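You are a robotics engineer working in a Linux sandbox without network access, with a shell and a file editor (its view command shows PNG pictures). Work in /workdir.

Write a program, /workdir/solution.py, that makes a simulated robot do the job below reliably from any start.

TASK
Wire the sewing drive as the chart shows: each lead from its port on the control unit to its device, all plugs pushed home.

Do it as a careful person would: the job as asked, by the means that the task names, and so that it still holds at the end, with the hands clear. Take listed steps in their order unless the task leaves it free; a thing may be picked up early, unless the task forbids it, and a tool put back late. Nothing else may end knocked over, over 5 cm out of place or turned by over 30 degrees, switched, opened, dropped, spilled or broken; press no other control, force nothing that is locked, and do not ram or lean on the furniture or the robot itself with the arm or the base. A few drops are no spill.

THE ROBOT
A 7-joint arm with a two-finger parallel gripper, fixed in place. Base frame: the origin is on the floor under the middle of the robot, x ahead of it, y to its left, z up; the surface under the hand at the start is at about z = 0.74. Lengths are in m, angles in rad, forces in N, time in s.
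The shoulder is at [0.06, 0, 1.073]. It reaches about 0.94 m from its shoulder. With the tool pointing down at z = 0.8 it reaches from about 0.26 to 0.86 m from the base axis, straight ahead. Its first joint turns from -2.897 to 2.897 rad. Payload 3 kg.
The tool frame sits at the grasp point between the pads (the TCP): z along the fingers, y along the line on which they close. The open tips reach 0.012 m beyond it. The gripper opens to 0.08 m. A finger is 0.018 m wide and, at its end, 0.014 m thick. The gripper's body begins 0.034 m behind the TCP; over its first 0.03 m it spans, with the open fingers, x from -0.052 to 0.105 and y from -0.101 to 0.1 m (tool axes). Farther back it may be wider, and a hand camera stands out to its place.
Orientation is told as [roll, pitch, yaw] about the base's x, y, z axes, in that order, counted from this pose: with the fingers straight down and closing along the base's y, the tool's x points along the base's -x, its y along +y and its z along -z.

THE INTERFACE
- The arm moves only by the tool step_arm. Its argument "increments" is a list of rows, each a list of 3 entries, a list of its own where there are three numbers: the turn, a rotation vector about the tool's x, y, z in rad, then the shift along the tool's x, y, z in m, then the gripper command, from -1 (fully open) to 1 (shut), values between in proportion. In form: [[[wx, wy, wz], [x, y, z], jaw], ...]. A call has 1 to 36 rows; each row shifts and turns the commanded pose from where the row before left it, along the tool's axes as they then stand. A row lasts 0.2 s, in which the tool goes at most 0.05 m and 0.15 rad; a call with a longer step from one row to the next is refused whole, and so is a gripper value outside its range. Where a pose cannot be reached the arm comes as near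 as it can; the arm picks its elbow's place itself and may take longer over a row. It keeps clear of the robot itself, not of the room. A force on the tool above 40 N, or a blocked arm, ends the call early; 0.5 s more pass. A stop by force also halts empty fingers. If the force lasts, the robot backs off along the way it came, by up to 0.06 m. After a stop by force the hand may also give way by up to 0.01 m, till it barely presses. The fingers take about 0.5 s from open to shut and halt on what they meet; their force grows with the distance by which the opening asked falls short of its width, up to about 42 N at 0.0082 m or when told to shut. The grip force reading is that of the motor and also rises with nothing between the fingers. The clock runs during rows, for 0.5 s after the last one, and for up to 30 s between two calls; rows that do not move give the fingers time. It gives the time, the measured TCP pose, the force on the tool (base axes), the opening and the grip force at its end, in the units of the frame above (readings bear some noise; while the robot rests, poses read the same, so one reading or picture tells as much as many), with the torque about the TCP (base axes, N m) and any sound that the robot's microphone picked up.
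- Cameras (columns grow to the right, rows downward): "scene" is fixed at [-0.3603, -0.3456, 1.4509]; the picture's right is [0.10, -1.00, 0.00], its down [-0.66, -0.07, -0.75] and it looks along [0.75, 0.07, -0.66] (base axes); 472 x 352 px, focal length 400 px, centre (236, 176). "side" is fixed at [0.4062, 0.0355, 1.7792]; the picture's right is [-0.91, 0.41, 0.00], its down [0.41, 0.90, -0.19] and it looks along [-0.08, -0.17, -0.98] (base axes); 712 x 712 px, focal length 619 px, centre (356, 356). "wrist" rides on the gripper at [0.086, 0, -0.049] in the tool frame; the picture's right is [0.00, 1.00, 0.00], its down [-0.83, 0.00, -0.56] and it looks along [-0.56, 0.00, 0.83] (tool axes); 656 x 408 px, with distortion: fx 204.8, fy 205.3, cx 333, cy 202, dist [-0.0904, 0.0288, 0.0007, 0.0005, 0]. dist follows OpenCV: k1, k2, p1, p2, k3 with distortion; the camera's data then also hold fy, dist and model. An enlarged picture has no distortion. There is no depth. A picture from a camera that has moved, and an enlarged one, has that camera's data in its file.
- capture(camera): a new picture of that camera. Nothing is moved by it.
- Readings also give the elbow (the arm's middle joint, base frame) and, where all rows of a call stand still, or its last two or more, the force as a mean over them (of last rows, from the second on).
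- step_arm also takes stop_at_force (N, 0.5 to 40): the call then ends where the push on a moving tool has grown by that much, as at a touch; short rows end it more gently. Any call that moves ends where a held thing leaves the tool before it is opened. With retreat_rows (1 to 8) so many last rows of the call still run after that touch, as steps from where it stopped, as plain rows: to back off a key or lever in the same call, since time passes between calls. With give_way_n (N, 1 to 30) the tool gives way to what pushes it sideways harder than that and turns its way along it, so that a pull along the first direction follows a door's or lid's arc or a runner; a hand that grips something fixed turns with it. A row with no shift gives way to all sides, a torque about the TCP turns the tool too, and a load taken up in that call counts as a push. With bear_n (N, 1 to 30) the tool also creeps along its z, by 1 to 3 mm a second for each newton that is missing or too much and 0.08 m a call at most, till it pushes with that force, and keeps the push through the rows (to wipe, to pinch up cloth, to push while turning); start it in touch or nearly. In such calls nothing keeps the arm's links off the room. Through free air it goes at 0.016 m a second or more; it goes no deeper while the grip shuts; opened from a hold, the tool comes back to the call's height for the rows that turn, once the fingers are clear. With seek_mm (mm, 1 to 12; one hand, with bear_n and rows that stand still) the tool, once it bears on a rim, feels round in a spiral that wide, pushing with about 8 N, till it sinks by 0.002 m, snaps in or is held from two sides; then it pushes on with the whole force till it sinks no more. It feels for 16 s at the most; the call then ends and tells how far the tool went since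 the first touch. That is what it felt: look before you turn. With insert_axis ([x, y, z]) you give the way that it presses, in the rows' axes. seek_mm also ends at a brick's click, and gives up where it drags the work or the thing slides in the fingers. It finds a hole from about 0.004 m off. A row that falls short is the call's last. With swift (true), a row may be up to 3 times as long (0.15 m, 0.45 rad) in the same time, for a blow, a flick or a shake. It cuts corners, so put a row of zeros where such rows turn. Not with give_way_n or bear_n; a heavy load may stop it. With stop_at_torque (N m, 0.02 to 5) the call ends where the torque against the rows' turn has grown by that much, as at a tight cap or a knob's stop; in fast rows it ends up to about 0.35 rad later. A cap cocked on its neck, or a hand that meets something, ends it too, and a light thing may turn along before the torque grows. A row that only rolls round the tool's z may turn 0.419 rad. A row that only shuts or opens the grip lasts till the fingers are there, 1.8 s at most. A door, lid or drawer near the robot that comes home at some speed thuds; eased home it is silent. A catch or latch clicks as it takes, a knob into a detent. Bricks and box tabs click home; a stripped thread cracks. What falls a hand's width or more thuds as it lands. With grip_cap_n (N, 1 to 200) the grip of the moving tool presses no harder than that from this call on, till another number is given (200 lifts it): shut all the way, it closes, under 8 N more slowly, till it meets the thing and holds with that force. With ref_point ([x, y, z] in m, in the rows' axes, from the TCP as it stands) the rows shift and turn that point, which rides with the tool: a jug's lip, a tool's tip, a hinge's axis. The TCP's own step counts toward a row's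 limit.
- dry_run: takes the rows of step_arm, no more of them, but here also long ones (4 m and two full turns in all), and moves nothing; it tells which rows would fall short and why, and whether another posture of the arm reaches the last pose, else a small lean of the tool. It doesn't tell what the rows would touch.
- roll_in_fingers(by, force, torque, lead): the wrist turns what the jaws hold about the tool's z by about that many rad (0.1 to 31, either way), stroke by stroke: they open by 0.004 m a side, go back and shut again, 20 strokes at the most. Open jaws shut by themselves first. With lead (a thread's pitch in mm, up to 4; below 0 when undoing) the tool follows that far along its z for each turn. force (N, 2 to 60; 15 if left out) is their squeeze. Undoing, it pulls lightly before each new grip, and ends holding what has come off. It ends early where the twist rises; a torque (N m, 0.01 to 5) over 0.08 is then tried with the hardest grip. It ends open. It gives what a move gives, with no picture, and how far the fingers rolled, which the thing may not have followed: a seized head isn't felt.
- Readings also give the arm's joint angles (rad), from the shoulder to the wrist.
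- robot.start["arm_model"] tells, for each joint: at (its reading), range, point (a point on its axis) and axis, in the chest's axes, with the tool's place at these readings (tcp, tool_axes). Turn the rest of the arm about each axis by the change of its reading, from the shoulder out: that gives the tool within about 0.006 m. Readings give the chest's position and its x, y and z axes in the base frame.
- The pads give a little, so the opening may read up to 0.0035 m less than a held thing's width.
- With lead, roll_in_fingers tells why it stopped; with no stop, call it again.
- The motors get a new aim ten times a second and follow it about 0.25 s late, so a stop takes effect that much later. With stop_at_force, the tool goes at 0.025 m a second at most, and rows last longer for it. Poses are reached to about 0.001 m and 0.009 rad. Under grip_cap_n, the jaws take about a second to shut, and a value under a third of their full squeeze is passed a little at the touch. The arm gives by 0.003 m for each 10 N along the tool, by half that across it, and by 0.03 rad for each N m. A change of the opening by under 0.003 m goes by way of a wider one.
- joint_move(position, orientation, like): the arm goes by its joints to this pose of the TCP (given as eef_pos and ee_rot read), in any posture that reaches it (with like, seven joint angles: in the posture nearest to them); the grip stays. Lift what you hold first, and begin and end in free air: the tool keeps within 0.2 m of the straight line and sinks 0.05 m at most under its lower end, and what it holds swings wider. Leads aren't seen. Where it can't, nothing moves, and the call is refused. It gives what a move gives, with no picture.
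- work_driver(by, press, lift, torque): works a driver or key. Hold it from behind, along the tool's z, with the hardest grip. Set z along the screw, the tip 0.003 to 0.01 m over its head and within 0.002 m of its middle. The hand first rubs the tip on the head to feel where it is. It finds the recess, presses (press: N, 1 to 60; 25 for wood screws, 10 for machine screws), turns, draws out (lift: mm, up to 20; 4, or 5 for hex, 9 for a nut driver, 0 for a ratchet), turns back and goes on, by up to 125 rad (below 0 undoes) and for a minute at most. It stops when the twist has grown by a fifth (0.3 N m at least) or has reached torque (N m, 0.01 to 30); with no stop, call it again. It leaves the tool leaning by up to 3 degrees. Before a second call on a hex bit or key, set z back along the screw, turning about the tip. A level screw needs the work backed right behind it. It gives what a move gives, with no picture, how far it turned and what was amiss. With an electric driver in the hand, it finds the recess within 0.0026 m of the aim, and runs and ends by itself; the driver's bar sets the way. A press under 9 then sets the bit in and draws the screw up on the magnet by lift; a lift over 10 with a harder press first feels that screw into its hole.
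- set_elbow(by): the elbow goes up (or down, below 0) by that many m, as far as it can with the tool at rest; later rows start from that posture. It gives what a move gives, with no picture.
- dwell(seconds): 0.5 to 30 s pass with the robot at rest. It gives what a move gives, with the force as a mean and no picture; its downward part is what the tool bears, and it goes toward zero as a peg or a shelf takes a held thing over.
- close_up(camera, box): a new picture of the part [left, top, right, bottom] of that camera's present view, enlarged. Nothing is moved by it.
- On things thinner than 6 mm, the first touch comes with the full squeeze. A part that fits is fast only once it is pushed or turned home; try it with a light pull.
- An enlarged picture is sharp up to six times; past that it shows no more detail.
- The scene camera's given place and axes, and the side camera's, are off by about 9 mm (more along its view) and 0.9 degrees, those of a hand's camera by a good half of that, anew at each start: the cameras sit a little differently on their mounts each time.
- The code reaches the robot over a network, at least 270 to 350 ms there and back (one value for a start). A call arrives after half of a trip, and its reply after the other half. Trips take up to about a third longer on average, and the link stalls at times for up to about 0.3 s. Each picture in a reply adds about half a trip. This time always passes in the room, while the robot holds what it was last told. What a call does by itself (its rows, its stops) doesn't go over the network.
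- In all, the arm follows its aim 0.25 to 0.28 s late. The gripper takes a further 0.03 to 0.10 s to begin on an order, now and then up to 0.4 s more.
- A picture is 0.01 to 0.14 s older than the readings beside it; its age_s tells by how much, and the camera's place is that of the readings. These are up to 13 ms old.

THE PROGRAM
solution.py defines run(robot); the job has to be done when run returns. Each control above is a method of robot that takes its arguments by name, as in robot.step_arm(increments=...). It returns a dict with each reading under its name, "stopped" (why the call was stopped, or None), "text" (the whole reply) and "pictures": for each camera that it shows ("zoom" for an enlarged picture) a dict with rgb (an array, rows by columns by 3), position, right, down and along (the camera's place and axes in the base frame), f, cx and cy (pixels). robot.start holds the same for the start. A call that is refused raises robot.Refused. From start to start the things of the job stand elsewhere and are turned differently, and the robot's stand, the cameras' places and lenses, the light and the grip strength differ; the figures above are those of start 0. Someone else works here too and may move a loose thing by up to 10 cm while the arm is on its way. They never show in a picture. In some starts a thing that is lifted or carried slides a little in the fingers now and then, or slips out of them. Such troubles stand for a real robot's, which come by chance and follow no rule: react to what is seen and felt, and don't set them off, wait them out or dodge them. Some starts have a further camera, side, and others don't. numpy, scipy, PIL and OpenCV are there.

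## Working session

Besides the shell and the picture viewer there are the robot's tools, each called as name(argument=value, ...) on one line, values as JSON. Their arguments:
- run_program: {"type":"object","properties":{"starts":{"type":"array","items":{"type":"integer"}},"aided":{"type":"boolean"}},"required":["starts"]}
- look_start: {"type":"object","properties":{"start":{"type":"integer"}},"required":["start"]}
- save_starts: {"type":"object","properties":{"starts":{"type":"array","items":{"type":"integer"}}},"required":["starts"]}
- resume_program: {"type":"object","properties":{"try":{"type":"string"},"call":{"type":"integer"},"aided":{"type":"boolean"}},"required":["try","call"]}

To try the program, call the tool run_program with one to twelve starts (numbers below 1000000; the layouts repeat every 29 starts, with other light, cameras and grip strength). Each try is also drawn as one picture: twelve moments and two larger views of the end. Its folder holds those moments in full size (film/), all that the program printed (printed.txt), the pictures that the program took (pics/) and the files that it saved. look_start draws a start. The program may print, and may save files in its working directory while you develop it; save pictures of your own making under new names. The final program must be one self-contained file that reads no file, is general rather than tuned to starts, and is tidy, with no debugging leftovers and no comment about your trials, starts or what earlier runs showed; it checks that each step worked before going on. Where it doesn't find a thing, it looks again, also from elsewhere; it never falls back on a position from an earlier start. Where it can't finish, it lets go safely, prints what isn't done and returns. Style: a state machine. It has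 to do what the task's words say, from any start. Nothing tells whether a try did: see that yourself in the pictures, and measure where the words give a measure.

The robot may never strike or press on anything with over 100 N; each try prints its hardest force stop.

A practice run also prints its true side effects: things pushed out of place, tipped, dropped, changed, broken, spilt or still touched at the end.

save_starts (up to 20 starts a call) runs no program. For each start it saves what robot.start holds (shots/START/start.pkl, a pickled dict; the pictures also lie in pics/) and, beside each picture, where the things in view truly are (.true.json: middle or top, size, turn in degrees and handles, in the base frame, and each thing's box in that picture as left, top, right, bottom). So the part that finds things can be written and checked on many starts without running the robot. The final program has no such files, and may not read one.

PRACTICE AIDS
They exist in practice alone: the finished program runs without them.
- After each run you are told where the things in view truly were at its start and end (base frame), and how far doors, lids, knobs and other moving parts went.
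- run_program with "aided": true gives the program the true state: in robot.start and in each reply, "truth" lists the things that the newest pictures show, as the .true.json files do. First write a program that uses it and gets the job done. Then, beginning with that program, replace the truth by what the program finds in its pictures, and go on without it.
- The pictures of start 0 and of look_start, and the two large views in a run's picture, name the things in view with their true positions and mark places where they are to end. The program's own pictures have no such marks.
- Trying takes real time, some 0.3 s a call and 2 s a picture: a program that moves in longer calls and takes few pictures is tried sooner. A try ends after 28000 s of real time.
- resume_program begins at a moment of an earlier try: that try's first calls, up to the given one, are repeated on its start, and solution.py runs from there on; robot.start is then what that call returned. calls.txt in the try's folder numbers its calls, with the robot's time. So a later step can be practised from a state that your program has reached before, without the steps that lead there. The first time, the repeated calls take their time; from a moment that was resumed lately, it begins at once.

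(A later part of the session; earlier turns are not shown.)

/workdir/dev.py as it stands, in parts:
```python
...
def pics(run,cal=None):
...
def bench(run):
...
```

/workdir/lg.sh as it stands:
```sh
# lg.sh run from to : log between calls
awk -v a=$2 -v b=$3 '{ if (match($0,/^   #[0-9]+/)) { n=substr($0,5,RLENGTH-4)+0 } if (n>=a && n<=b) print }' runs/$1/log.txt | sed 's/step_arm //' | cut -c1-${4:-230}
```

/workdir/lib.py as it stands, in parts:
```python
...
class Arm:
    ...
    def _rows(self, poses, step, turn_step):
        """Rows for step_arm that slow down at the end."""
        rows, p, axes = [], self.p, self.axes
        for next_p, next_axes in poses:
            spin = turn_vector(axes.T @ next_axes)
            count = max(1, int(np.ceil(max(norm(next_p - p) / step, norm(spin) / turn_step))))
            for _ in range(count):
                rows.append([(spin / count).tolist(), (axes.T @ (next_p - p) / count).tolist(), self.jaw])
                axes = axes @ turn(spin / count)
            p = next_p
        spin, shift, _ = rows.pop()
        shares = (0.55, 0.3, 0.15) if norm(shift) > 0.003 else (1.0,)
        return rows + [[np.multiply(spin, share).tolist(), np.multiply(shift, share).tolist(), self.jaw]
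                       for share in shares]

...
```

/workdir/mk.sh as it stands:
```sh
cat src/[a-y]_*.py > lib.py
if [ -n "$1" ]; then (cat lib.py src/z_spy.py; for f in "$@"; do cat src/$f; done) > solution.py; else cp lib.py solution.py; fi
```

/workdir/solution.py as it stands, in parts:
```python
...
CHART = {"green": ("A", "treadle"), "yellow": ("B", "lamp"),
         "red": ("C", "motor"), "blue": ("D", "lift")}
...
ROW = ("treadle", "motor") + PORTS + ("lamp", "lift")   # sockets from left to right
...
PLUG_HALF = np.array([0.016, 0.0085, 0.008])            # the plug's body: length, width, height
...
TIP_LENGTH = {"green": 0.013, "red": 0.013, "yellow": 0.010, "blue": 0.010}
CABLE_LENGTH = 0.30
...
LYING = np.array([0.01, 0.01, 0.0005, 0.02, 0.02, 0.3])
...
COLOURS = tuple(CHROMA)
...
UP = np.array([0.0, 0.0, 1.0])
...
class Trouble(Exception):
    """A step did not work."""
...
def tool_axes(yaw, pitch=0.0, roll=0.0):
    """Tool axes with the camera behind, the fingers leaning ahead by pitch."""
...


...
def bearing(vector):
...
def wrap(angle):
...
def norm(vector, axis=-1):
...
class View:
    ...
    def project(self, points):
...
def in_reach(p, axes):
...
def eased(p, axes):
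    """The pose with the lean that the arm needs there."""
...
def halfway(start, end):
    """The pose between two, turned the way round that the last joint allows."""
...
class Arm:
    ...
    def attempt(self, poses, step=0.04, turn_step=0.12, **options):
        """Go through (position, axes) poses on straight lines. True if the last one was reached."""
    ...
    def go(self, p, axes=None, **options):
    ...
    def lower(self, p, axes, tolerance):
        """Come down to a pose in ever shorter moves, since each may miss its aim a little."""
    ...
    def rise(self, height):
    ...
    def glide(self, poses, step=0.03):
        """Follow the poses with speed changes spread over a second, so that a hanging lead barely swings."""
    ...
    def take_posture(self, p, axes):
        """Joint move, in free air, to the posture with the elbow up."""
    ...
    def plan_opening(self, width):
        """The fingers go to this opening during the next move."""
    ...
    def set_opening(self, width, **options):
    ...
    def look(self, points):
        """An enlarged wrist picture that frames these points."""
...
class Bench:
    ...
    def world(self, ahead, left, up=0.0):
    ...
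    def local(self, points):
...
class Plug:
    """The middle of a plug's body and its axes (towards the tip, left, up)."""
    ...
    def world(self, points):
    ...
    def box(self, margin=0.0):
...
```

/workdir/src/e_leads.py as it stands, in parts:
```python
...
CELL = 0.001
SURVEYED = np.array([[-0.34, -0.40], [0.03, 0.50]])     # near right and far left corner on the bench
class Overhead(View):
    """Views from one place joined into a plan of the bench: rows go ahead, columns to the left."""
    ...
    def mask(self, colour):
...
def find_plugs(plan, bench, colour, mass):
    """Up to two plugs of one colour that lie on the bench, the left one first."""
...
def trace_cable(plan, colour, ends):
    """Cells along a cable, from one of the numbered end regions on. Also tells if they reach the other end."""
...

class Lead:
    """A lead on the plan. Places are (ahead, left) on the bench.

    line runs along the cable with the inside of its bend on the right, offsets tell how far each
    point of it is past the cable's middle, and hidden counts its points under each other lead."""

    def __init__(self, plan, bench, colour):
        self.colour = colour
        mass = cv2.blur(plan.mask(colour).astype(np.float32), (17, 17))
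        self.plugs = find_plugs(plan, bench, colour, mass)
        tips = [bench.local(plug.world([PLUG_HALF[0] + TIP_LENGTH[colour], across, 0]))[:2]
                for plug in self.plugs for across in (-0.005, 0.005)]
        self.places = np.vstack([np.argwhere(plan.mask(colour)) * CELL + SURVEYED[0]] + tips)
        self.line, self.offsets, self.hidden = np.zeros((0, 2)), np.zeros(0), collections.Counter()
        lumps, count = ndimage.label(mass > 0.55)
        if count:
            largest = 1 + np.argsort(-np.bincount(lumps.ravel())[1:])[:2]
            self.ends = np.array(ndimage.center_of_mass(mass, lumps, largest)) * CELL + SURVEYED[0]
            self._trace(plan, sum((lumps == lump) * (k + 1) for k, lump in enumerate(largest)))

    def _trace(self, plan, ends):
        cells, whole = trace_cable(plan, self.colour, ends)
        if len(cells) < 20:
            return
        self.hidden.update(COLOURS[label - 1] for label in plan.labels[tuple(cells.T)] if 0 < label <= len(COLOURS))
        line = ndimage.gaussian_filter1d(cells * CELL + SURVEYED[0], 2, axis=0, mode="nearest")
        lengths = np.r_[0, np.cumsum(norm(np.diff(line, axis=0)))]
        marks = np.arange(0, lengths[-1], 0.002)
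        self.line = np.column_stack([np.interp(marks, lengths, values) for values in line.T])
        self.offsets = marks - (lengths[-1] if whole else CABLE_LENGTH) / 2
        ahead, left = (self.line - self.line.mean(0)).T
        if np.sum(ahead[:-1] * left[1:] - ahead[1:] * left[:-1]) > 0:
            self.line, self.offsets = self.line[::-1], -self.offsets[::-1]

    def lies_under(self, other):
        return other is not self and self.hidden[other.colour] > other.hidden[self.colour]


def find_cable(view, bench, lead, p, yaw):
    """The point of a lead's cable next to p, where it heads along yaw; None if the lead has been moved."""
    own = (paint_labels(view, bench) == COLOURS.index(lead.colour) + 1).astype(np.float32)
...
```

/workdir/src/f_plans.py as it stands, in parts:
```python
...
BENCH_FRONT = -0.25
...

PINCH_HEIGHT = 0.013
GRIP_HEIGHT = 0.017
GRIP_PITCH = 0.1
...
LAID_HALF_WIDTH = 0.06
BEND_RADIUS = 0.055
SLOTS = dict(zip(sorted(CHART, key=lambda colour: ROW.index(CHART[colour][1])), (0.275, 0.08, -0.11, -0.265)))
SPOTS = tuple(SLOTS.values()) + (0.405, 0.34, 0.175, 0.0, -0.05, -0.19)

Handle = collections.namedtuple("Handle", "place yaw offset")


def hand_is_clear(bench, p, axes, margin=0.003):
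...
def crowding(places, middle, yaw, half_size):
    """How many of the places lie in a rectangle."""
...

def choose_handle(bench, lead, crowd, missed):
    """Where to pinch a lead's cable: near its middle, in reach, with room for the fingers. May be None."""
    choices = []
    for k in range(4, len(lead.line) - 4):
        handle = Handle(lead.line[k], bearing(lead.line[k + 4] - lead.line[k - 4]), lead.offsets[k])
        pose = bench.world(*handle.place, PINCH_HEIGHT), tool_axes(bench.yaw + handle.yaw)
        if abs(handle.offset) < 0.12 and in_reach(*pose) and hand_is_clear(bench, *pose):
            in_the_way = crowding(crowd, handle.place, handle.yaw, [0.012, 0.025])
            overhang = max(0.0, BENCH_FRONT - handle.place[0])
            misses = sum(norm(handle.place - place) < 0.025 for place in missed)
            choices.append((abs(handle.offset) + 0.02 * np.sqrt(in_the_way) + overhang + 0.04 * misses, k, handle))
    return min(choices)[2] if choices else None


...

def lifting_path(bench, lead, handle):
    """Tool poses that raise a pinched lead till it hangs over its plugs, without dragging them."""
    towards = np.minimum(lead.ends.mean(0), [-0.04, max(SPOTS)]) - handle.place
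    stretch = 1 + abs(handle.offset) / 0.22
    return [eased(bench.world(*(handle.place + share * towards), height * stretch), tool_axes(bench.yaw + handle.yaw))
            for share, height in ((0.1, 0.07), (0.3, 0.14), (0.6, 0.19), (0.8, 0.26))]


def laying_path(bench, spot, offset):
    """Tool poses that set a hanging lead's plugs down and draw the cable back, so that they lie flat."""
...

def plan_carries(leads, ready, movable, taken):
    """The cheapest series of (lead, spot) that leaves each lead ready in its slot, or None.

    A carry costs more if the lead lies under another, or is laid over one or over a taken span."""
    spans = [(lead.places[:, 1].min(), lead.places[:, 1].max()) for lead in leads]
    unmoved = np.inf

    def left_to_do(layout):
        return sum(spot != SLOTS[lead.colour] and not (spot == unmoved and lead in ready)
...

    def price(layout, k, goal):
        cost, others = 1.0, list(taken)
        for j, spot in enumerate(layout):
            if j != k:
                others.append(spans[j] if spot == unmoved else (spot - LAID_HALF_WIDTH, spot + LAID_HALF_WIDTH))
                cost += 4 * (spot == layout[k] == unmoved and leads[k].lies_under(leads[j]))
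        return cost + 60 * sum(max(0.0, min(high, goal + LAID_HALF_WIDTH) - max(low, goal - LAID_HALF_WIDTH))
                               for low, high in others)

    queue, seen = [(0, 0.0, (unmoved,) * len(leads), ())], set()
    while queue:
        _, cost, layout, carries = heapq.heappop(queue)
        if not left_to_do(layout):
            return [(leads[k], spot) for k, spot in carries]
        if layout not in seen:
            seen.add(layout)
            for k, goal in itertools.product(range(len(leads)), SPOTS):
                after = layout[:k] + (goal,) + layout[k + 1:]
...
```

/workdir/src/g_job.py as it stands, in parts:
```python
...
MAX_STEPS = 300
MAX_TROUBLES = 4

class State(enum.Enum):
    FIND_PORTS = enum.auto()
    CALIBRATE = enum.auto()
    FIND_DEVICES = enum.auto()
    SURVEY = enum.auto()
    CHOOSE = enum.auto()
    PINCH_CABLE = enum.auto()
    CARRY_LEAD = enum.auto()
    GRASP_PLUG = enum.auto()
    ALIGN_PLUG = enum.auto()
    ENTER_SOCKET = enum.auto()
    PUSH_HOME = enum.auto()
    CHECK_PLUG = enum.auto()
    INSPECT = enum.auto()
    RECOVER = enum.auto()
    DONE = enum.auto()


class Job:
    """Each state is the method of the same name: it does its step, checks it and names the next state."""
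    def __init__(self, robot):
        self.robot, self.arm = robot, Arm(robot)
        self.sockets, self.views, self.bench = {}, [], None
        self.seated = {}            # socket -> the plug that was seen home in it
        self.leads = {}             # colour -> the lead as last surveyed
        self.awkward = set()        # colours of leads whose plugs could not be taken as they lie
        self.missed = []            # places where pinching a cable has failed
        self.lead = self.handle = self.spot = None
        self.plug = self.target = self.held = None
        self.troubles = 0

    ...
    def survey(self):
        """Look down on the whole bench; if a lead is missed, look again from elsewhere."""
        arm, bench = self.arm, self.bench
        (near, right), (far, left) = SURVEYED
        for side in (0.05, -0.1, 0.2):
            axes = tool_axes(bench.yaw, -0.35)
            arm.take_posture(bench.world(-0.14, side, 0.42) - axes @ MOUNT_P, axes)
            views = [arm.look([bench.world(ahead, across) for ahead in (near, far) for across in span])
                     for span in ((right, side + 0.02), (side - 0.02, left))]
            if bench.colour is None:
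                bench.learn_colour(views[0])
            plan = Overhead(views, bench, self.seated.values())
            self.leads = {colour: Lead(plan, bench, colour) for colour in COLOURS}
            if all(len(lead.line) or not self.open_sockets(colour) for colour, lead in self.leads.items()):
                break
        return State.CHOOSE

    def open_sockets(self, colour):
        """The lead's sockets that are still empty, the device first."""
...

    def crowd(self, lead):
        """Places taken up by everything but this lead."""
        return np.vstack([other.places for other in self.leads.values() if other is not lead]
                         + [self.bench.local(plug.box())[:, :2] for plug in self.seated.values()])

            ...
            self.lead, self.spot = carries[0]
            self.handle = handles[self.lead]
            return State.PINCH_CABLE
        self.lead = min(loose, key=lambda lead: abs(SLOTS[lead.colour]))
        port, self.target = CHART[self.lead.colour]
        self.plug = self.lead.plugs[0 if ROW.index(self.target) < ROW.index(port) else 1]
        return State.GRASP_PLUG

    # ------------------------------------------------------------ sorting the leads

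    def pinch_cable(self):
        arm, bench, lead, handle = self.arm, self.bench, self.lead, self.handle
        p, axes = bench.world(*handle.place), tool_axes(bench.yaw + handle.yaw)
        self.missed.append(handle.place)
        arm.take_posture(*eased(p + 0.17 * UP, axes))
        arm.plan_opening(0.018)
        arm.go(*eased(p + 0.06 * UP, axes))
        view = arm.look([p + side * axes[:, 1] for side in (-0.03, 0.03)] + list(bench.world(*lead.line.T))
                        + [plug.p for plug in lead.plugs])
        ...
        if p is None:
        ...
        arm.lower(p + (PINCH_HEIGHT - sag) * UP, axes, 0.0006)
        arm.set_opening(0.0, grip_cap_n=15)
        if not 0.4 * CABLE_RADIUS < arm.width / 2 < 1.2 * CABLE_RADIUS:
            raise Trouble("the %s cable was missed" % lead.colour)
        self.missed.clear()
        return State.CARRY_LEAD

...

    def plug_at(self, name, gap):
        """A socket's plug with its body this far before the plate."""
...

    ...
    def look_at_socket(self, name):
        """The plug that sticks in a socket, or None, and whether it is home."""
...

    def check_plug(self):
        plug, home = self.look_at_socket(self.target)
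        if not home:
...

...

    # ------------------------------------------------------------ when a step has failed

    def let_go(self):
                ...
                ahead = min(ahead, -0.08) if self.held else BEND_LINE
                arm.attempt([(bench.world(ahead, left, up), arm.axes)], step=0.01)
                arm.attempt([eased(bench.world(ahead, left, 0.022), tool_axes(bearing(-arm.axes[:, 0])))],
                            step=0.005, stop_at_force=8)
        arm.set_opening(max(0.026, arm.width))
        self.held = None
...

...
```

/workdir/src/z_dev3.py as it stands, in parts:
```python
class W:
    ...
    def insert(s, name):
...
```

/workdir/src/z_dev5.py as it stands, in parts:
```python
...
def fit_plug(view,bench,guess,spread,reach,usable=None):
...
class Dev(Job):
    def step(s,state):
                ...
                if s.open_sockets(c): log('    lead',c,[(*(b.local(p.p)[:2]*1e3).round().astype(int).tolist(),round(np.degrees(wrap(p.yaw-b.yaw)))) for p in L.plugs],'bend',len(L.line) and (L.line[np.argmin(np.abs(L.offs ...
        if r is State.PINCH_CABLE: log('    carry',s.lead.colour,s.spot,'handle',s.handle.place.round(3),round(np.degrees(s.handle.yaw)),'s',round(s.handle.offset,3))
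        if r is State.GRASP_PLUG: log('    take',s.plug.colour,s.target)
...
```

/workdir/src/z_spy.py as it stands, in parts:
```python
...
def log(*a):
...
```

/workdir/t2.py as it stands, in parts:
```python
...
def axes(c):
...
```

View /workdir/v/a.jpg

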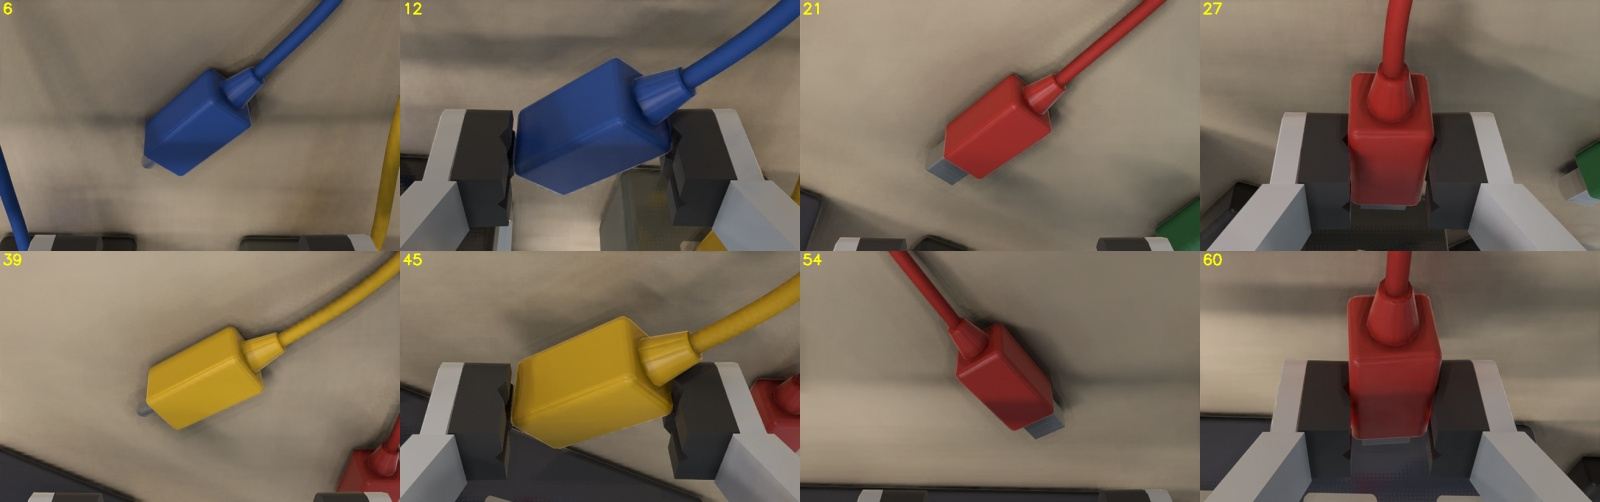

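```bash
cd /workdir && sh lg.sh 014_start0 36 62 420; python3 -c "
import dev
b,S=dev.bench('runs/014_start0'); print(b.z,b.origin,b.yaw)"; cat runs/014_start0/printed.txt
```

```text
   #36 close_up wrist
    lead green [(-120, -23, 29), (-58, -136, 29)] bend [-209.0, -146.0] len 300 {}
    lead yellow [(-88, 248, -8), (-107, 120, -9)] bend [-235.0, 202.0] len 300 {'blue': 3}
    lead red [(-77, 438, -13), (-71, 360, 6)] bend [-216.0, 402.0] len 300 {}
    lead blue [(-89, 163, -16), (-125, 38, -16)] bend [-237.0, 138.0] len 306 {}
STATE CHOOSE 36
    plan ready [] stuck [] [('blue', -0.265), ('yellow', 0.08), ('green', 0.275), ('yellow', -0.11), ('red', 0.08)]
    carry blue -0.265 handle [-0.237  0.138] 72 s 0.0
STATE PINCH_CABLE 36
   #37 joint_move t=85.7 p=[0.348, -0.01, 0.9095] q=[-0.33, -0.36, 0.32, 2.87, 0.14, 0.91, -0.62] F=[0.0, -0.1, -1.1] w=0.0217 
   #38 t=87.5 p=[0.3477, -0.0097, 0.8007] q=[-0.38, 0.06, 0.32, 2.88, -0.05, 0.48, -0.48] F=[0.2, -1.1, 1.1] w=0.0174 
   #39 close_up wrist
   #40 t=89.7 p=[0.3477, -0.0109, 0.7717] q=[-0.3, 0.18, 0.17, 2.95, -0.3, 0.12, -0.31] F=[0.2, -0.2, 0.4] w=0.0174 
   #41 t=92.1 p=[0.3471, -0.0107, 0.7574] q=[0.02, 0.28, -0.17, 2.98, -0.42, -0.11, -0.21] F=[0.2, 0.5, 0.0] w=0.0174 
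   #42 t=93.3 p=[0.3486, -0.0103, 0.7541] q=[0.03, 0.3, -0.18, 2.97, -0.42, -0.12, -0.2] F=[-0.2, 0.2, -0.1] w=0.0174 
   #43 t=94.3 p=[0.347, -0.0093, 0.7531] q=[0.05, 0.3, -0.19, 2.97, -0.4, -0.15, -0.2] F=[0.2, -0.4, 0.1] w=0.0174 
   #44 t=95.4 p=[0.3467, -0.0094, 0.7526] q=[0.05, 0.3, -0.19, 2.97, -0.4, -0.15, -0.2] F=[-0.3, -0.5, -0.5] w=0.0146 ['mean force: [-0.4, 0.02, 2.56]', 'stops so far: 1, the hardest at 40 N', 'stopped in row 1: the force on the tool passed its limit at 40 N (the readings are from after the stop); the commanded pose is now the measured one']
TROUBLE PINCH_CABLE the blue cable was missed
STATE RECOVER 44
   #45 t=96.9 p=[0.3468, -0.0093, 0.7523] q=[0.05, 0.3, -0.19, 2.97, -0.4, -0.15, -0.2] F=[-0.6, 0.4, -0.2] w=0.0264 ['mean force: [-0.04, 0.09, 0.22]', 'stops so far: 1, the hardest at 40 N']
   #46 t=99.5 p=[0.3468, -0.0086, 0.92] q=[-0.38, -0.42, 0.39, 2.88, 0.19, 0.93, -0.64] F=[0.5, 1.0, 0.8] w=0.0264 ['stops so far: 1, the hardest at 40 N']
STATE SURVEY 46
   #47 joint_move t=101.8 p=[0.3994, -0.1862, 1.0843] q=[-0.37, -0.29, -0.16, 2.3, 0.05, 1.46, 0.26] F=[0.2, -0.3, 0.2] w=0.0264 ['stops so far: 1, the hardest at 40 N']
   #48 close_up wrist
   #49 close_up wrist
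    lead green [(-120, -23, 32), (-58, -137, 29)] bend [-209.0, -146.0] len 302 {}
    lead yellow [(-88, 248, -9), (-107, 120, -8)] bend [-235.0, 202.0] len 300 {'blue': 3}
    lead red [(-77, 438, -13), (-71, 360, 6)] bend [-216.0, 402.0] len 300 {}
    lead blue [(-89, 163, -16), (-125, 38, -16)] bend [-237.0, 138.0] len 306 {}
STATE CHOOSE 49
    plan ready [] stuck [] [('blue', -0.265), ('yellow', 0.08), ('green', 0.275), ('yellow', -0.11), ('red', 0.08)]
    carry blue -0.265 handle [-0.237  0.138] 72 s 0.0
STATE PINCH_CABLE 49
   #50 joint_move t=109.5 p=[0.3477, -0.01, 0.9102] q=[-0.32, -0.36, 0.32, 2.87, 0.14, 0.9, -0.62] F=[0.5, 0.5, -0.1] w=0.0264 ['stops so far: 1, the hardest at 40 N']
   #51 t=111.8 p=[0.3459, -0.0105, 0.7999] q=[-0.38, 0.07, 0.32, 2.88, -0.05, 0.48, -0.48] F=[-0.6, 0.3, 0.1] w=0.0178 ['stops so far: 1, the hardest at 40 N']
   #52 close_up wrist
   #53 t=114.0 p=[0.3484, -0.0108, 0.7717] q=[-0.3, 0.18, 0.17, 2.94, -0.32, 0.13, -0.29] F=[0.2, 0.7, -0.4] w=0.0178 ['stops so far: 1, the hardest at 40 N']
   #54 t=116.4 p=[0.3465, -0.0109, 0.7576] q=[0.02, 0.28, -0.18, 2.98, -0.43, -0.12, -0.2] F=[-0.2, -0.3, 0.6] w=0.0178 ['stops so far: 1, the hardest at 40 N']
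   #55 t=117.6 p=[0.3476, -0.0094, 0.7542] q=[0.07, 0.3, -0.21, 2.97, -0.41, -0.14, -0.2] F=[-0.1, 0.0, -0.4] w=0.0178 ['stops so far: 1, the hardest at 40 N']
   #56 t=118.7 p=[0.3475, -0.0102, 0.7527] q=[0.03, 0.3, -0.18, 2.97, -0.42, -0.14, -0.2] F=[0.8, -0.3, -0.2] w=0.0178 ['stops so far: 1, the hardest at 40 N']
   #57 t=120.7 p=[0.3471, -0.0103, 0.7528] q=[0.02, 0.3, -0.17, 2.97, -0.43, -0.13, -0.19] F=[-0.3, -0.2, 0.2] w=0.0031 ['mean force: [0.02, -0.07, -0.21]', 'stops so far: 1, the hardest at 40 N']
STATE CARRY_LEAD 57
   #58 t=124.9 p=[0.3987, -0.1031, 0.9996] q=[-0.61, -0.53, 0.33, 2.77, 0.21, 0.9, -0.94] F=[0.6, -0.7, -0.2] w=0.0031 ['stops so far: 1, the hardest at 40 N']
   #59 t=129.5 p=[0.1665, -0.3987, 0.9982] q=[-0.95, -0.33, -0.36, 2.6, -0.15, 0.85, -1.98] F=[-0.2, 0.4, -0.6] w=0.0031 ['stops so far: 1, the hardest at 40 N']
   #60 t=134.4 p=[0.0768, -0.3102, 0.765] q=[-1.22, 0.25, -0.16, 2.88, 0.51, 0.09, -2.67] F=[0.3, 0.0, 0.6] w=0.0031 ['stops so far: 1, the hardest at 40 N']
   #61 t=135.8 p=[0.0768, -0.3102, 0.765] q=[-1.22, 0.25, -0.16, 2.88, 0.51, 0.09, -2.67] F=[-0.6, 0.6, -0.7] w=0.0222 ['mean force: [-0.06, -0.03, -0.13]', 'stops so far: 1, the hardest at 40 N']
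   #62 t=138.2 p=[0.0767, -0.3109, 0.9054] q=[-1.04, -0.36, -0.53, 2.87, -0.25, 0.78, -2.12] F=[0.3, -0.3, 0.1] w=0.0222 ['stops so far: 1, the hardest at 40 N']
STATE SURVEY 62
0.7399405823676103 [ 0.4173526  -0.27529012  0.73994058] -0.7859806148453307
T 44 PINCH_CABLE the blue cable was missed
END 8 1 335
```

```bash
cd /workdir && cat > /tmp/pinch.py <<'E'
import sys,re,glob,pickle; sys.path.insert(0,'/workdir')
import dev,numpy as np
for run in sorted(glob.glob('runs/0*')):
    if run<'runs/'+(sys.argv[1] if len(sys.argv)>1 else '011'): continue
    try: b,S=dev.bench(run)
    except Exception: continue
    L=open(run+'/log.txt').read().split('\n'); st=None; out=[]
    for i,l in enumerate(L):
        if l.startswith('STATE'): st=l.split()[1]
        if st=='PINCH_CABLE' and 'mean force' in l:
            z=eval(re.search(r'p=(\[.*?\])',l).group(1))[2]; w=float(re.search(r'w=([\d.]+)',l).group(1))
            z0=eval(re.search(r'p=(\[.*?\])',L[i-1]).group(1))[2]
            ws=[re.search(r'w=([\d.]+)',x).group(1) for x in L[i+2:i+5] if 'w=' in x]
            out.append('%.1f/%.1f:%.1f%s'%((z0-0.74)*1e3,(z-0.74)*1e3,w*1e3,'!' if 'stopped' in l else '')+'>'+'%.1f'%(float(ws[-1])*1e3))
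    print(run,'z %.1f'%((b.z-0.74)*1e3),' '.join(out))
E
python3 /tmp/pinch.py
```

```text
Traceback (most recent call last):
  File "/tmp/pinch.py", line 12, in <module>
    z0=eval(re.search(r'p=(\[.*?\])',L[i-1]).group(1))[2]
            ^^^^^^^^^^^^^^^^^^^^^^^^^^^^^^^^^^^^^^
AttributeError: 'NoneType' object has no attribute 'group'
```

```bash
cd /workdir && sed -i "s/z0=eval(re.search(r'p=(\\\\\[.\*?\\\\\])',L\[i-1\]).group(1))\[2\]/z0=z/" /tmp/pinch.py && sed -i "s/'%.1f\/%.1f:%.1f%s'%((z0-0.74)\*1e3,/'%.1f:%.1f%s'%(/" /tmp/pinch.py && python3 /tmp/pinch.py 008
```

```text
runs/008_start20 z -0.0 
runs/009_start0 z 0.0 
runs/009_start5 z -0.2 
runs/010_start0 z -0.2 
runs/010_start1 z -0.2 
runs/010_start2 z -0.2 
runs/010_start3 z -0.1 
runs/010_start4 z -0.1 
runs/010_start5 z -0.3 
runs/010_start6 z 0.0 
runs/010_start7 z -0.1 
runs/010_start8 z 0.2 
runs/010_start9 z 0.0 Traceback (most recent call last):
  File "/tmp/pinch.py", line 14, in <module>
    out.append('%.1f:%.1f%s'%((z-0.74)*1e3,w*1e3,'!' if 'stopped' in l else '')+'>'+'%.1f'%(float(ws[-1])*1e3))
                                                                                                  ~~^^^^
IndexError: list index out of range
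```

```bash
cd /workdir && sed -i "s/float(ws\[-1\])/float((ws or [0])[-1])/" /tmp/pinch.py && python3 /tmp/pinch.py 011
```

```text
runs/011_start0 z -0.0 62.2:25.7>0.0
runs/011_start6 z -0.1 12.3:2.4>3.2 13.1:8.8!>26.4 12.4:3.1>3.1 12.5:3.2>3.2 12.5:3.3>3.3 12.5:3.0>3.0 12.6:2.9>2.9 12.3:3.0>3.0
runs/011_start8 z 0.1 12.5:3.2>3.2 51.0:25.5>0.0
runs/014_start0 z -0.1 10.2:3.8>3.8 12.6:14.6!>26.4 12.8:3.1>3.1 13.2:3.4>3.4 12.4:3.0>3.0 12.9:3.4>3.4 12.5:3.1>3.3
runs/014_start6 z 0.2 12.9:3.3>3.3 12.2:3.2>3.6 13.0:3.3>3.3 12.8:3.1>3.1 13.7:3.4>3.2 13.1:2.9>3.0 13.5:3.3>3.3
runs/014_start8 z 0.1 13.7:3.4>3.4 13.0:3.7>3.7 13.8:3.2>3.2 13.7:3.3>3.3 13.6:3.3>3.3 13.3:3.3>3.3 12.9:3.3>3.3 13.0:3.2>3.2 13.1:3.4>3.4 12.8:3.4>3.3 13.2:3.0>3.2
```

```bash
cd /workdir && for r in 014_start0 014_start6 014_start8; do awk '/^STATE/{s=$2} (s=="ENTER_SOCKET"||s=="PUSH_HOME") && /^   #|gap/ {print}' runs/$r/log.txt | sed 's/step_arm //; s/q=\[[^]]*\]//; s/p=\[[^]]*\]//; s/the force on the tool changed by as much as was asked/FORCE/; s/the commanded pose is now the measured one//; s/.stops so far: 1, the hardest at 40 N.//' | grep -v 'w=0.02[56]' | cut -c1-250; done | head -70
```

```text
   #141 t=326.2   F=[-3.5, 0.9, -1.6] w=0.0158 []
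    gap 8.5
   #142 t=328.4   F=[-10.0, 6.2, 1.2] w=0.0158 ['heard: snap', ]
   #168 t=367.4   F=[0.2, 0.9, -0.7] w=0.0162 [, "stopped in row 7: FORCE; the commanded pose now lies on the row's line, as far along as the tool got"]
   #169 t=372.1   F=[-0.4, 0.2, 0.2] w=0.0162 ['mean force: [-3.65, 5.12, 1.28]', 'the tool went since the first touch: [0.0047, -0.004, 0.0003]', 'heard: snap', , 'stopped in row 10: it sank and bears again, or is held from two sides; ']
    gap -1.0
   #170 t=373.3   F=[-6.6, 4.6, 2.7] w=0.0162 []
   #191 t=408.1   F=[-2.5, 1.8, 0.5] w=0.0159 []
    gap 5.8
   #192 t=409.9   F=[-8.7, 9.4, 3.1] w=0.0159 ['heard: snap', ]
   #214 t=444.7   F=[-4.4, 2.2, 0.7] w=0.0165 []
    gap 4.9
   #215 t=446.5   F=[-9.2, 7.6, 4.0] w=0.0165 ['heard: snap', ]
   #235 t=479.1   F=[-0.3, -0.9, 0.2] w=0.0164 [, "stopped in row 6: FORCE; the commanded pose now lies on the row's line, as far along as the tool got"]
   #236 t=483.0   F=[-0.7, 0.3, -0.8] w=0.0164 ['mean force: [-4.29, 4.81, 0.71]', 'the tool went since the first touch: [0.0041, -0.0041, 0.0003]', 'heard: snap', , 'stopped in row 10: it sank and bears again, or is held from two sides; ']
    gap -0.3
   #237 t=484.2   F=[-7.0, 8.8, 3.2] w=0.0164 []
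   #258 t=518.1   F=[-1.9, 1.4, 0.1] w=0.0159 []
    gap 6.5
   #259 t=520.1   F=[-9.2, 7.4, 3.6] w=0.0159 ['heard: snap', ]
   #281 t=552.9   F=[-3.8, 0.6, 0.6] w=0.0162 []
    gap 9.3
   #282 t=555.2   F=[-12.4, 6.9, 4.6] w=0.0162 ['heard: snap', ]
   #309 t=594.0   F=[-3.2, -0.8, 0.3] w=0.0162 []
    gap 9.8
   #310 t=596.2   F=[-9.4, 8.6, 2.6] w=0.0162 ['heard: snap', ]
   #147 t=347.1   F=[-0.1, -0.6, -3.0] w=0.0162 
   #148 t=351.6   F=[-1.1, -1.8, -1.4] w=0.0162 ['mean force: [-3.7, -5.42, -1.08]', 'the tool went since the first touch: [0.0046, 0.0043, -0.0001]', 'heard: snap', 'stopped in row 10: it sank and bears again, or is held from two sides; ']
    gap 0.0
   #149 t=353.0   F=[-8.2, -11.2, 5.3] w=0.0162 
   #171 t=388.9   F=[-3.1, -0.3, -2.0] w=0.0162 
    gap 9.8
   #172 t=391.2   F=[-11.8, -11.1, 3.4] w=0.0162 ['heard: snap']
   #197 t=429.7   F=[-0.8, -1.3, -3.7] w=0.016 
    gap 6.8
   #198 t=431.8   F=[-9.0, -10.0, 0.0] w=0.016 ['heard: snap']
   #224 t=471.5   F=[-3.0, -3.0, 1.0] w=0.0161 
    gap 6.5
   #225 t=473.6   F=[-8.8, -9.7, 2.9] w=0.0161 ['heard: snap']
   #246 t=508.1   F=[-3.9, -3.7, -1.5] w=0.0161 
    gap 6.9
   #247 t=510.2   F=[-14.0, -10.6, 2.3] w=0.0161 ['heard: snap']
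   #212 t=511.0   F=[-2.3, 2.8, 0.5] w=0.0162 
    gap 9.3
   #213 t=513.3   F=[-9.0, 8.8, 3.5] w=0.0162 ['heard: snap']
   #239 t=554.7   F=[-0.5, 3.8, 0.2] w=0.0165 
    gap 9.1
   #240 t=557.0   F=[-9.4, 12.4, 4.3] w=0.0165 ['heard: snap']
   #261 t=592.1   F=[-0.2, 0.0, -0.7] w=0.0164 ["stopped in row 6: FORCE; the commanded pose now lies on the row's line, as far along as the tool got"]
   #262 t=595.4   F=[1.6, -0.9, -1.1] w=0.0164 ['mean force: [-3.52, 5.13, 0.86]', 'the tool went since the first touch: [0.0038, -0.0039, 0.0002]', 'heard: snap', 'stopped in row 10: it sank and bears again, or is held from two sides; ']
    gap 1.6
   #263 t=596.8   F=[-6.7, 7.4, 2.2] w=0.0164 
   #286 t=634.6   F=[-2.1, 4.6, 0.6] w=0.0164 
    gap 6.7
   #287 t=636.7   F=[-9.1, 11.7, 1.8] w=0.0164 ['heard: snap']
   #310 t=673.2   F=[-3.3, 0.9, -0.4] w=0.0164 
   #311 t=676.5   F=[-1.6, 0.4, -0.8] w=0.0164 ['mean force: [-5.58, 4.9, 0.74]', 'the tool went since the first touch: [0.0047, -0.0047, 0.0002]', 'heard: snap', 'stopped in row 10: it sank and bears again, or is held from two sides; ']
    gap 0.5
   #312 t=678.0   F=[-5.8, 10.7, 3.6] w=0.0164 
```

```bash
cd /workdir && python3 - <<'E'
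import re
def sub(f,a,b):
    s=open(f).read(); assert s.count(a)==1,(f,a,s.count(a)); open(f,'w').write(s.replace(a,b))
F='src/f_plans.py'
sub(F,"PINCH_HEIGHT = 0.013\n","PINCH_HEIGHT = 0.0134\n")
sub(F,"(0.275, 0.08, -0.11, -0.265)","(0.255, 0.08, -0.105, -0.25)")
sub(F,"(0.405, 0.34, 0.175, 0.0, -0.05, -0.19)","(0.4, 0.33, 0.17, 0.0, -0.05, -0.18)")
sub(F,'''Handle = collections.namedtuple("Handle", "place yaw offset")
''','''Handle = collections.namedtuple("Handle", "place yaw offset")
Grip = collections.namedtuple("Grip", "p axes opening")
''')
s=open(F).read()
a=s.index("def choose_handle"); b=s.index("def lifting_path")
s=s[:a]+'''def choose_handle(bench, lead, crowd, missed, wanted):
    """Where to pinch a lead's cable: near the wanted offset, in reach, with room for the fingers. May be None."""
    choices = []
    for k in range(4, len(lead.line) - 4):
        handle = Handle(lead.line[k], bearing(lead.line[k + 4] - lead.line[k - 4]), lead.offsets[k])
        pose = bench.world(*handle.place, PINCH_HEIGHT), tool_axes(bench.yaw + handle.yaw)
        if (abs(handle.offset - wanted) < 0.12 and np.all(norm(lead.ends - handle.place) > 0.04)
                and in_reach(*pose) and hand_is_clear(bench, *pose)):
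            in_the_way = crowding(crowd, handle.place, handle.yaw, [0.012, 0.025])
            overhang = max(0.0, BENCH_FRONT - handle.place[0])
            misses = sum(norm(handle.place - place) < 0.025 for place in missed)
            cost = abs(handle.offset - wanted) + 0.02 * np.sqrt(in_the_way) + overhang + 0.04 * misses
            choices.append((cost, k, handle))
    return min(choices)[2] if choices else None


def choose_grip(bench, plug, crowd):
    """How to take a lying plug with the hand clear of all else, or None. The jaws straighten a skewed plug."""
    for skew in (0.0, 0.15, -0.15, 0.3, -0.3, 0.45, -0.45, 0.6, -0.6):
        p = plug.world([-0.002 - 0.005 * abs(skew), 0, 0]) * [1, 1, 0] + (bench.z + GRIP_HEIGHT) * UP
        grip = Grip(p, tool_axes(plug.yaw + skew, GRIP_PITCH), 0.03 + 0.02 * abs(skew))
        in_the_way = crowding(crowd, bench.local(p)[:2], plug.yaw + skew - bench.yaw, [0.01, grip.opening / 2 + 0.009])
        if in_the_way < 5 and in_reach(p, grip.axes) and hand_is_clear(bench, p, grip.axes):
            return grip
    return None


'''+s[b:]
a=s.index("def plan_carries")
s=s[:a]+'''def spreading_path(bench, anchor, swing, offset):
    """Tool poses that lay a half connected lead straight back from its socket, then round by the angle swing."""
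    step = 0.002
    yaws = np.pi + swing * np.clip((np.arange(0, CABLE_LENGTH / 2 + offset, step) - 0.13) / 0.12, 0, 1)
    rear = bench.local(anchor.world([-PLUG_HALF[0], 0, 0]))
    place = rear[:2] + 0.95 * step * np.array([np.cos(yaws).sum(), np.sin(yaws).sum()])
    poses = [eased(bench.world(*place, height), tool_axes(bench.yaw + yaws[-1])) for height in (0.07, 0.045, 0.022)]
    return [pose for pose in poses if in_reach(*pose)]


'''+s[a:]
a=s.index("    def price(layout"); b=s.index("    queue, seen")
s=s[:a]+'''    def span(k, spot):
        return spans[k] if spot == unmoved else (spot - LAID_HALF_WIDTH, spot + LAID_HALF_WIDTH)

    def overlap(first, second):
        return min(first[1], second[1]) - max(first[0], second[0])

    def price(layout, k, goal):
        others = {leads[j]: span(j, spot) for j, spot in enumerate(layout) if j != k}
        covers = sum(layout[k] == unmoved and leads[k].lies_under(lead) and overlap(spans[k], other) > -0.015
                     for lead, other in others.items())
        return 1 + 4 * covers + 60 * sum(max(0.0, overlap(span(k, goal), other)) for other in [*others.values(), *taken])

'''+s[b:]
open(F,'w').write(s)

F='src/e_leads.py'
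s=open(F).read()
a=s.index("class Lead:"); b=s.index("    def lies_under")
s=s[:a]+'''class Lead:
    """A lead on the plan. Places are (ahead, left) on the bench.

    line runs along the cable: from the seated plug (anchor) if there is one, else with the inside of
    the bend on its right. offsets tell how far each point of it is past the cable's middle, and
    hidden counts its points under each other lead."""

    def __init__(self, plan, bench, colour, anchor):
        self.colour, self.anchor = colour, anchor
        mass = cv2.blur(plan.mask(colour).astype(np.float32), (17, 17))
        self.plugs = find_plugs(plan, bench, colour, mass)
        tips = [bench.local(plug.world([PLUG_HALF[0] + TIP_LENGTH[colour], across, 0]))[:2]
                for plug in self.plugs for across in (-0.005, 0.005)]
        self.places = np.vstack([np.argwhere(plan.mask(colour)) * CELL + SURVEYED[0]] + tips)
        lumps, _ = ndimage.label(mass > 0.55)
        largest = 1 + np.argsort(-np.bincount(lumps.ravel())[1:])[:2]
        self.ends = np.reshape(ndimage.center_of_mass(mass, lumps, largest), (-1, 2)) * CELL + SURVEYED[0]
        regions = np.zeros(mass.shape, np.uint8)
        if anchor is None:
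            for number, lump in enumerate(largest, 1):
                regions[lumps == lump] = number
        else:
            cv2.circle(regions, plan.project(anchor.world([-PLUG_HALF[0], 0, 0])).astype(int).tolist(), 3, 1, -1)
        self.line, self.offsets, self.hidden = np.zeros((0, 2)), np.zeros(0), collections.Counter()
        cells, self.whole = trace_cable(plan, colour, regions) if regions.any() else ([], False)
        if len(cells) >= 20:
            self._follow(plan, cells)

    def _follow(self, plan, cells):
        self.hidden.update(COLOURS[label - 1] for label in plan.labels[tuple(cells.T)] if 0 < label <= len(COLOURS))
        line = ndimage.gaussian_filter1d(cells * CELL + SURVEYED[0], 2, axis=0, mode="nearest")
        lengths = np.r_[0, np.cumsum(norm(np.diff(line, axis=0)))]
        marks = np.arange(0, lengths[-1], 0.002)
        self.line = np.column_stack([np.interp(marks, lengths, values) for values in line.T])
        self.offsets = marks - (lengths[-1] if self.whole else CABLE_LENGTH) / 2
        ahead, left = (self.line - self.line.mean(0)).T
        if self.anchor is None and np.sum(ahead[:-1] * left[1:] - ahead[1:] * left[:-1]) > 0:
            self.line, self.offsets = self.line[::-1], -self.offsets[::-1]

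'''+s[b:]
open(F,'w').write(s)

F='src/g_job.py'
sub(F,"MAX_TROUBLES = 4","MAX_TROUBLES = 12")
sub(F,"    CARRY_LEAD = enum.auto()\n","    CARRY_LEAD = enum.auto()\n    SPREAD_LEAD = enum.auto()\n")
sub(F,"    CHECK_PLUG = enum.auto()\n","    CHECK_PLUG = enum.auto()\n    REGRIP_PLUG = enum.auto()\n")
sub(F,"""        self.lead = self.handle = self.spot = None
""","""        self.lays = collections.Counter()   # how often each lead has been laid out for plugging in
        self.lead = self.handle = self.path = None
""")
sub(F,"""            self.leads = {colour: Lead(plan, bench, colour) for colour in COLOURS}
""","""            anchors = {plug.colour: plug for plug in self.seated.values()}
            self.leads = {colour: Lead(plan, bench, colour, anchors.get(colour)) for colour in COLOURS}
""")
s=open(F).read()
a=s.index("    def crowd(self"); b=s.index("    # ------------------------------------------------------------ sorting the leads")
s=s[:a]+'''    def crowd(self, lead, plug=None):
        """Places taken up by the other leads and, where a plug is to be taken, by its fellow."""
        fellows = [other for other in lead.plugs if plug not in (None, other)]
        return np.vstack([other.places for other in self.leads.values() if other is not lead]
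                         + [self.bench.local(other.box())[:, :2] for other in [*self.seated.values(), *fellows]])

    def can_take(self, lead, plug, most_turned):
        return (lead.colour not in self.awkward and abs(wrap(plug.yaw - self.bench.yaw)) < most_turned
                and choose_grip(self.bench, plug, self.crowd(lead, plug)) is not None)

    def is_ready(self, lead):
        """The lead lies in its slot without a loop, and both plugs can be taken."""
        return (lead.whole and len(lead.plugs) == 2 and abs(lead.line[:, 1].mean() - SLOTS[lead.colour]) < 0.045
                and all(self.can_take(lead, plug, 1.0) for plug in lead.plugs))

    def choose(self):
        """Finish a lead that is half connected; else sort the loose ones; else begin on the innermost."""
        for colour, lead in self.leads.items():
            if len(self.open_sockets(colour)) == 1:
                return self.go_on_with(lead)
        if len(self.seated) == len(ROW):
            return State.INSPECT
        loose = [lead for colour, lead in self.leads.items() if self.open_sockets(colour) and len(lead.line)]
        if not loose:
            raise Trouble("a lead is not to be seen")
        handles = {lead: choose_handle(self.bench, lead, self.crowd(lead), self.missed,
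                                       (0.0, 0.0, 0.02, -0.02)[self.lays[lead.colour] % 4]) for lead in loose}
        taken = [sorted(self.bench.local(self.sockets[name].p)[1] for name in CHART[colour])
                 for colour in COLOURS if not self.open_sockets(colour)]
        carries = plan_carries(loose, [lead for lead in loose if self.is_ready(lead)],
                               [lead for lead in loose if handles[lead]], taken)
        if carries is None:
            raise Trouble("a lead is out of reach")
        if carries:
            self.lead, spot = carries[0]
            self.handle = handles[self.lead]
            self.path = laying_path(self.bench, spot, self.handle.offset)
            self.lays[self.lead.colour] += spot == SLOTS[self.lead.colour]
            return State.PINCH_CABLE
        self.lead = min(loose, key=lambda lead: abs(SLOTS[lead.colour]))
        port, self.target = CHART[self.lead.colour]
        self.plug = self.lead.plugs[0 if ROW.index(self.target) < ROW.index(port) else 1]
        return State.GRASP_PLUG

    def go_on_with(self, lead):
        """Take the free plug of a half connected lead, or first draw it out to where it can be taken."""
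        bench = self.bench
        self.lead, (self.target,) = lead, self.open_sockets(lead.colour)
        if lead.plugs and self.can_take(lead, lead.plugs[0], 1.7):
            self.plug = lead.plugs[0]
            return State.GRASP_PLUG
        self.lays[lead.colour] += 1
        side = np.sign((lead.anchor.p - self.sockets[self.target].p) @ bench.axes[:, 1])
        swing = side * (2.9, 2.2, 2.6)[self.lays[lead.colour] % 3]
        self.handle = choose_handle(bench, lead, self.crowd(lead), self.missed, 0.115)
        self.path = self.handle and spreading_path(bench, lead.anchor, swing, self.handle.offset)
        if not self.path:
            raise Trouble("the free %s plug cannot be taken" % lead.colour)
        return State.PINCH_CABLE

'''+s[b:]
open(F,'w').write(s)
sub(F,"""        arm.set_opening(0.0, grip_cap_n=15)
        if not""","""        arm.set_opening(0.0, grip_cap_n=15)
        if arm.halted:      # a fingertip has caught on the bench
            arm.go(arm.p + 0.001 * UP)
            arm.set_opening(0.0)
        if not""")
s=open(F).read()
a=s.index("        return State.CARRY_LEAD"); b=s.index("    def plug_at(")
s=s[:a]+'''        return State.CARRY_LEAD if lead.anchor is None else State.SPREAD_LEAD

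    def carry_lead(self):
        self.arm.glide(lifting_path(self.bench, self.lead, self.handle), step=0.025)
        return self.lay_down()

    def spread_lead(self):
        self.arm.glide([eased(self.arm.p + 0.055 * UP, self.arm.axes)], step=0.015)
        return self.lay_down()

    def lay_down(self):
        """A move ends if the cable slips out; the next survey tells how the lead has come to lie."""
        arm = self.arm
        arm.glide([halfway((arm.p, arm.axes), self.path[0]), self.path[0]])
        arm.glide(self.path, step=0.02)
        arm.set_opening(0.022)
        arm.rise(0.14)
        self.awkward.discard(self.lead.colour)
        return State.SURVEY

    # ------------------------------------------------------------ plugging in

    def grasp_plug(self):
        arm, bench, crowd = self.arm, self.bench, self.crowd(self.lead, self.plug)
        grip = choose_grip(bench, self.plug, crowd)
        arm.take_posture(*eased(grip.p + 0.15 * UP, grip.axes))
        arm.plan_opening(grip.opening)
        arm.go(*eased(grip.p + 0.045 * UP, grip.axes))
        plug, met = fit_plug(arm.look(self.plug.box(0.012)), bench, self.plug, LYING, 0.004)
        grip = choose_grip(bench, plug, crowd)
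        if met < 0.5 or grip is None:
            raise Trouble("the %s plug is no longer where it was" % plug.colour)
        self.awkward.add(plug.colour)
        self.shut_on(plug, grip)
        self.awkward.discard(plug.colour)
        return State.ALIGN_PLUG

    def shut_on(self, plug, grip):
        arm = self.arm
        arm.plan_opening(grip.opening)
        arm.go(grip.p + 0.016 * UP, grip.axes, step=0.015)
        arm.lower(grip.p, grip.axes, 0.0015)
        arm.set_opening(0.0, grip_cap_n=200)
        if not 0.0155 < arm.width < 0.018:
            raise Trouble("the %s plug was missed or lies on its side" % plug.colour)
        self.held = Plug(plug.colour, (plug.p - arm.p) @ arm.axes * [1, 0, 1], tool_axes(0.0, GRIP_PITCH).T)

'''+s[b:]
a=s.index("    def check_plug("); b=s.index("    # ------------------------------------------------------------ when a step")
s=s[:a]+'''    def hover_over(self, name):
        self.arm.go(self.sockets[name].p + 0.09 * UP - 0.025 * self.bench.axes[:, 0], tool_axes(self.bench.yaw))

    def check_plug(self):
        self.plug, home = self.look_at_socket(self.target)
        if not home:
            self.hover_over(self.target)
            self.plug, home = self.look_at_socket(self.target)
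        if self.plug is None:
            raise Trouble("no plug is seen in %s" % self.target)
        if not home:
            return State.REGRIP_PLUG
        self.seated[self.target] = self.plug
        self.arm.go(self.arm.p + 0.1 * UP - 0.04 * self.bench.axes[:, 0])
        return State.SURVEY

    def regrip_plug(self):
        """Take hold of a plug that sticks in its socket but is not home."""
        self.troubles += 1
        p = self.plug.world([-0.005, 0, GRIP_HEIGHT - PLUG_HALF[2]])
        grip = Grip(p, tool_axes(self.bench.yaw, GRIP_PITCH), 0.026)
        self.arm.plan_opening(grip.opening)
        self.arm.go(p + 0.035 * UP, grip.axes)
        self.shut_on(self.plug, grip)
        return State.PUSH_HOME

    def inspect(self):
        """Look at every socket once more."""
        self.arm.plan_opening(0.08)
        for self.target in ROW:
            self.hover_over(self.target)
            if not self.look_at_socket(self.target)[1]:
                del self.seated[self.target]
                return State.CHECK_PLUG
        return State.DONE

'''+s[b:]
open(F,'w').write(s)
sub(F,"""                arm.attempt([(bench.world(ahead, left, up), arm.axes)], step=0.01)
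                arm.attempt([eased(bench.world(ahead, left, 0.022), tool_axes(bearing(-arm.axes[:, 0])))],
                            step=0.005, stop_at_force=8)
""","""                if arm.attempt([(bench.world(ahead, left, up), arm.axes)], step=0.005, stop_at_force=20):
                    arm.attempt([eased(bench.world(ahead, left, 0.022), tool_axes(bearing(-arm.axes[:, 0])))],
                                step=0.005, stop_at_force=8)
""")
sub('src/z_dev5.py',"log('    carry',s.lead.colour,s.spot,","log('    carry',s.lead.colour,b.local(s.path[-1][0]).round(3),")
E
sh mk.sh z_dev5.py && python3 -m py_compile solution.py && cat > /tmp/off.py <<'E'
import sys; sys.path.insert(0,'/workdir')
import dev,lib,numpy as np
run='runs/014_start6'; P=dev.pics(run); b,S=dev.bench(run)
class R: 
    Refused=Exception
j=lib.Job.__new__(lib.Job); j.bench=b; j.sockets=S; j.awkward=set(); j.missed=[]; import collections; j.lays=collections.Counter()
for n,seated in ((19,[]),(99,[]),(115,[]),(131,[]),(155,['motor']),(178,['motor','C']),(253,['motor','C','lamp','B','lift'])):
    j.seated={}
    for s in seated: j.seated[s]=j.plug_at(s,0)
    plan=lib.Overhead([P[n],P[n+1]],b,j.seated.values()); an={p.colour:p for p in j.seated.values()}
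    j.leads={c:lib.Lead(plan,b,c,an.get(c)) for c in lib.COLOURS}
    print(n,[(c,len(L.line)*2,L.whole,len(L.ends)) for c,L in j.leads.items()]); r=j.choose(); print(r,j.lead.colour,getattr(j,'handle',None))
    if len(seated)%2:
        j.awkward={j.lead.colour}; print(j.choose(),j.handle,[(b.local(p).round(3),round(lib.wrap(lib.bearing(-a[:,0])-b.yaw),2)) for p,a in j.path]); j.awkward=set()
E
python3 /tmp/off.py
```

```text
19 [('green', 302, True, 2), ('yellow', 298, True, 2), ('red', 302, True, 2), ('blue', 304, True, 2)]
State.PINCH_CABLE yellow Handle(place=array([-0.18937241,  0.3475309 ]), yaw=1.254528687232115, offset=np.float64(0.00031793848572203576))
99 [('green', 300, True, 2), ('yellow', 304, True, 2), ('red', 300, True, 2), ('blue', 304, True, 2)]
State.PINCH_CABLE red Handle(place=array([-0.21799798,  0.40443591]), yaw=1.592841097528084, offset=np.float64(-0.0004044924332446964))
115 [('green', 300, True, 2), ('yellow', 304, True, 2), ('red', 106, False, 2), ('blue', 306, True, 2)]
State.PINCH_CABLE red Handle(place=array([-0.18550957,  0.12590469]), yaw=-0.010415155667159537, offset=np.float64(0.05399999999999999))
131 [('green', 300, True, 2), ('yellow', 304, True, 2), ('red', 304, True, 2), ('blue', 306, True, 2)]
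State.GRASP_PLUG red Handle(place=array([-0.18550957,  0.12590469]), yaw=-0.010415155667159537, offset=np.float64(0.05399999999999999))
155 [('green', 300, True, 2), ('yellow', 304, True, 2), ('red', 356, False, 1), ('blue', 306, True, 2)]
State.GRASP_PLUG red Handle(place=array([-0.18550957,  0.12590469]), yaw=-0.010415155667159537, offset=np.float64(0.05399999999999999))
State.PINCH_CABLE Handle(place=array([-0.12101224,  0.02813667]), yaw=-0.42253773005690193, offset=np.float64(0.11400000000000002)) [(array([-0.154,  0.095,  0.07 ]), -0.24), (array([-0.154,  0.095,  0.045]), -0.24), (array([-0.154,  0.095,  0.022]), -0.24)]
178 [('green', 300, True, 2), ('yellow', 304, True, 2), ('red', 314, False, 0), ('blue', 304, True, 2)]
State.GRASP_PLUG yellow Handle(place=array([-0.12101224,  0.02813667]), yaw=-0.42253773005690193, offset=np.float64(0.11400000000000002))
253 [('green', 298, True, 2), ('yellow', 314, False, 0), ('red', 314, False, 0), ('blue', 364, False, 1)]
State.GRASP_PLUG blue Handle(place=array([-0.12101224,  0.02813667]), yaw=-0.42253773005690193, offset=np.float64(0.11400000000000002))
State.PINCH_CABLE Handle(place=array([-0.12688785, -0.16570288]), yaw=-0.22701669610079603, offset=np.float64(0.11400000000000002)) [(array([-0.191, -0.172,  0.07 ]), 0.94), (array([-0.191, -0.172,  0.045]), 0.94), (array([-0.191, -0.172,  0.022]), 0.94)]
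```

```bash
cd /workdir && sed -i 's/self.missed, 0.115)/self.missed, 0.125)/' src/g_job.py && sh mk.sh z_dev5.py && python3 -m py_compile solution.py
```

```text
(no output)
```

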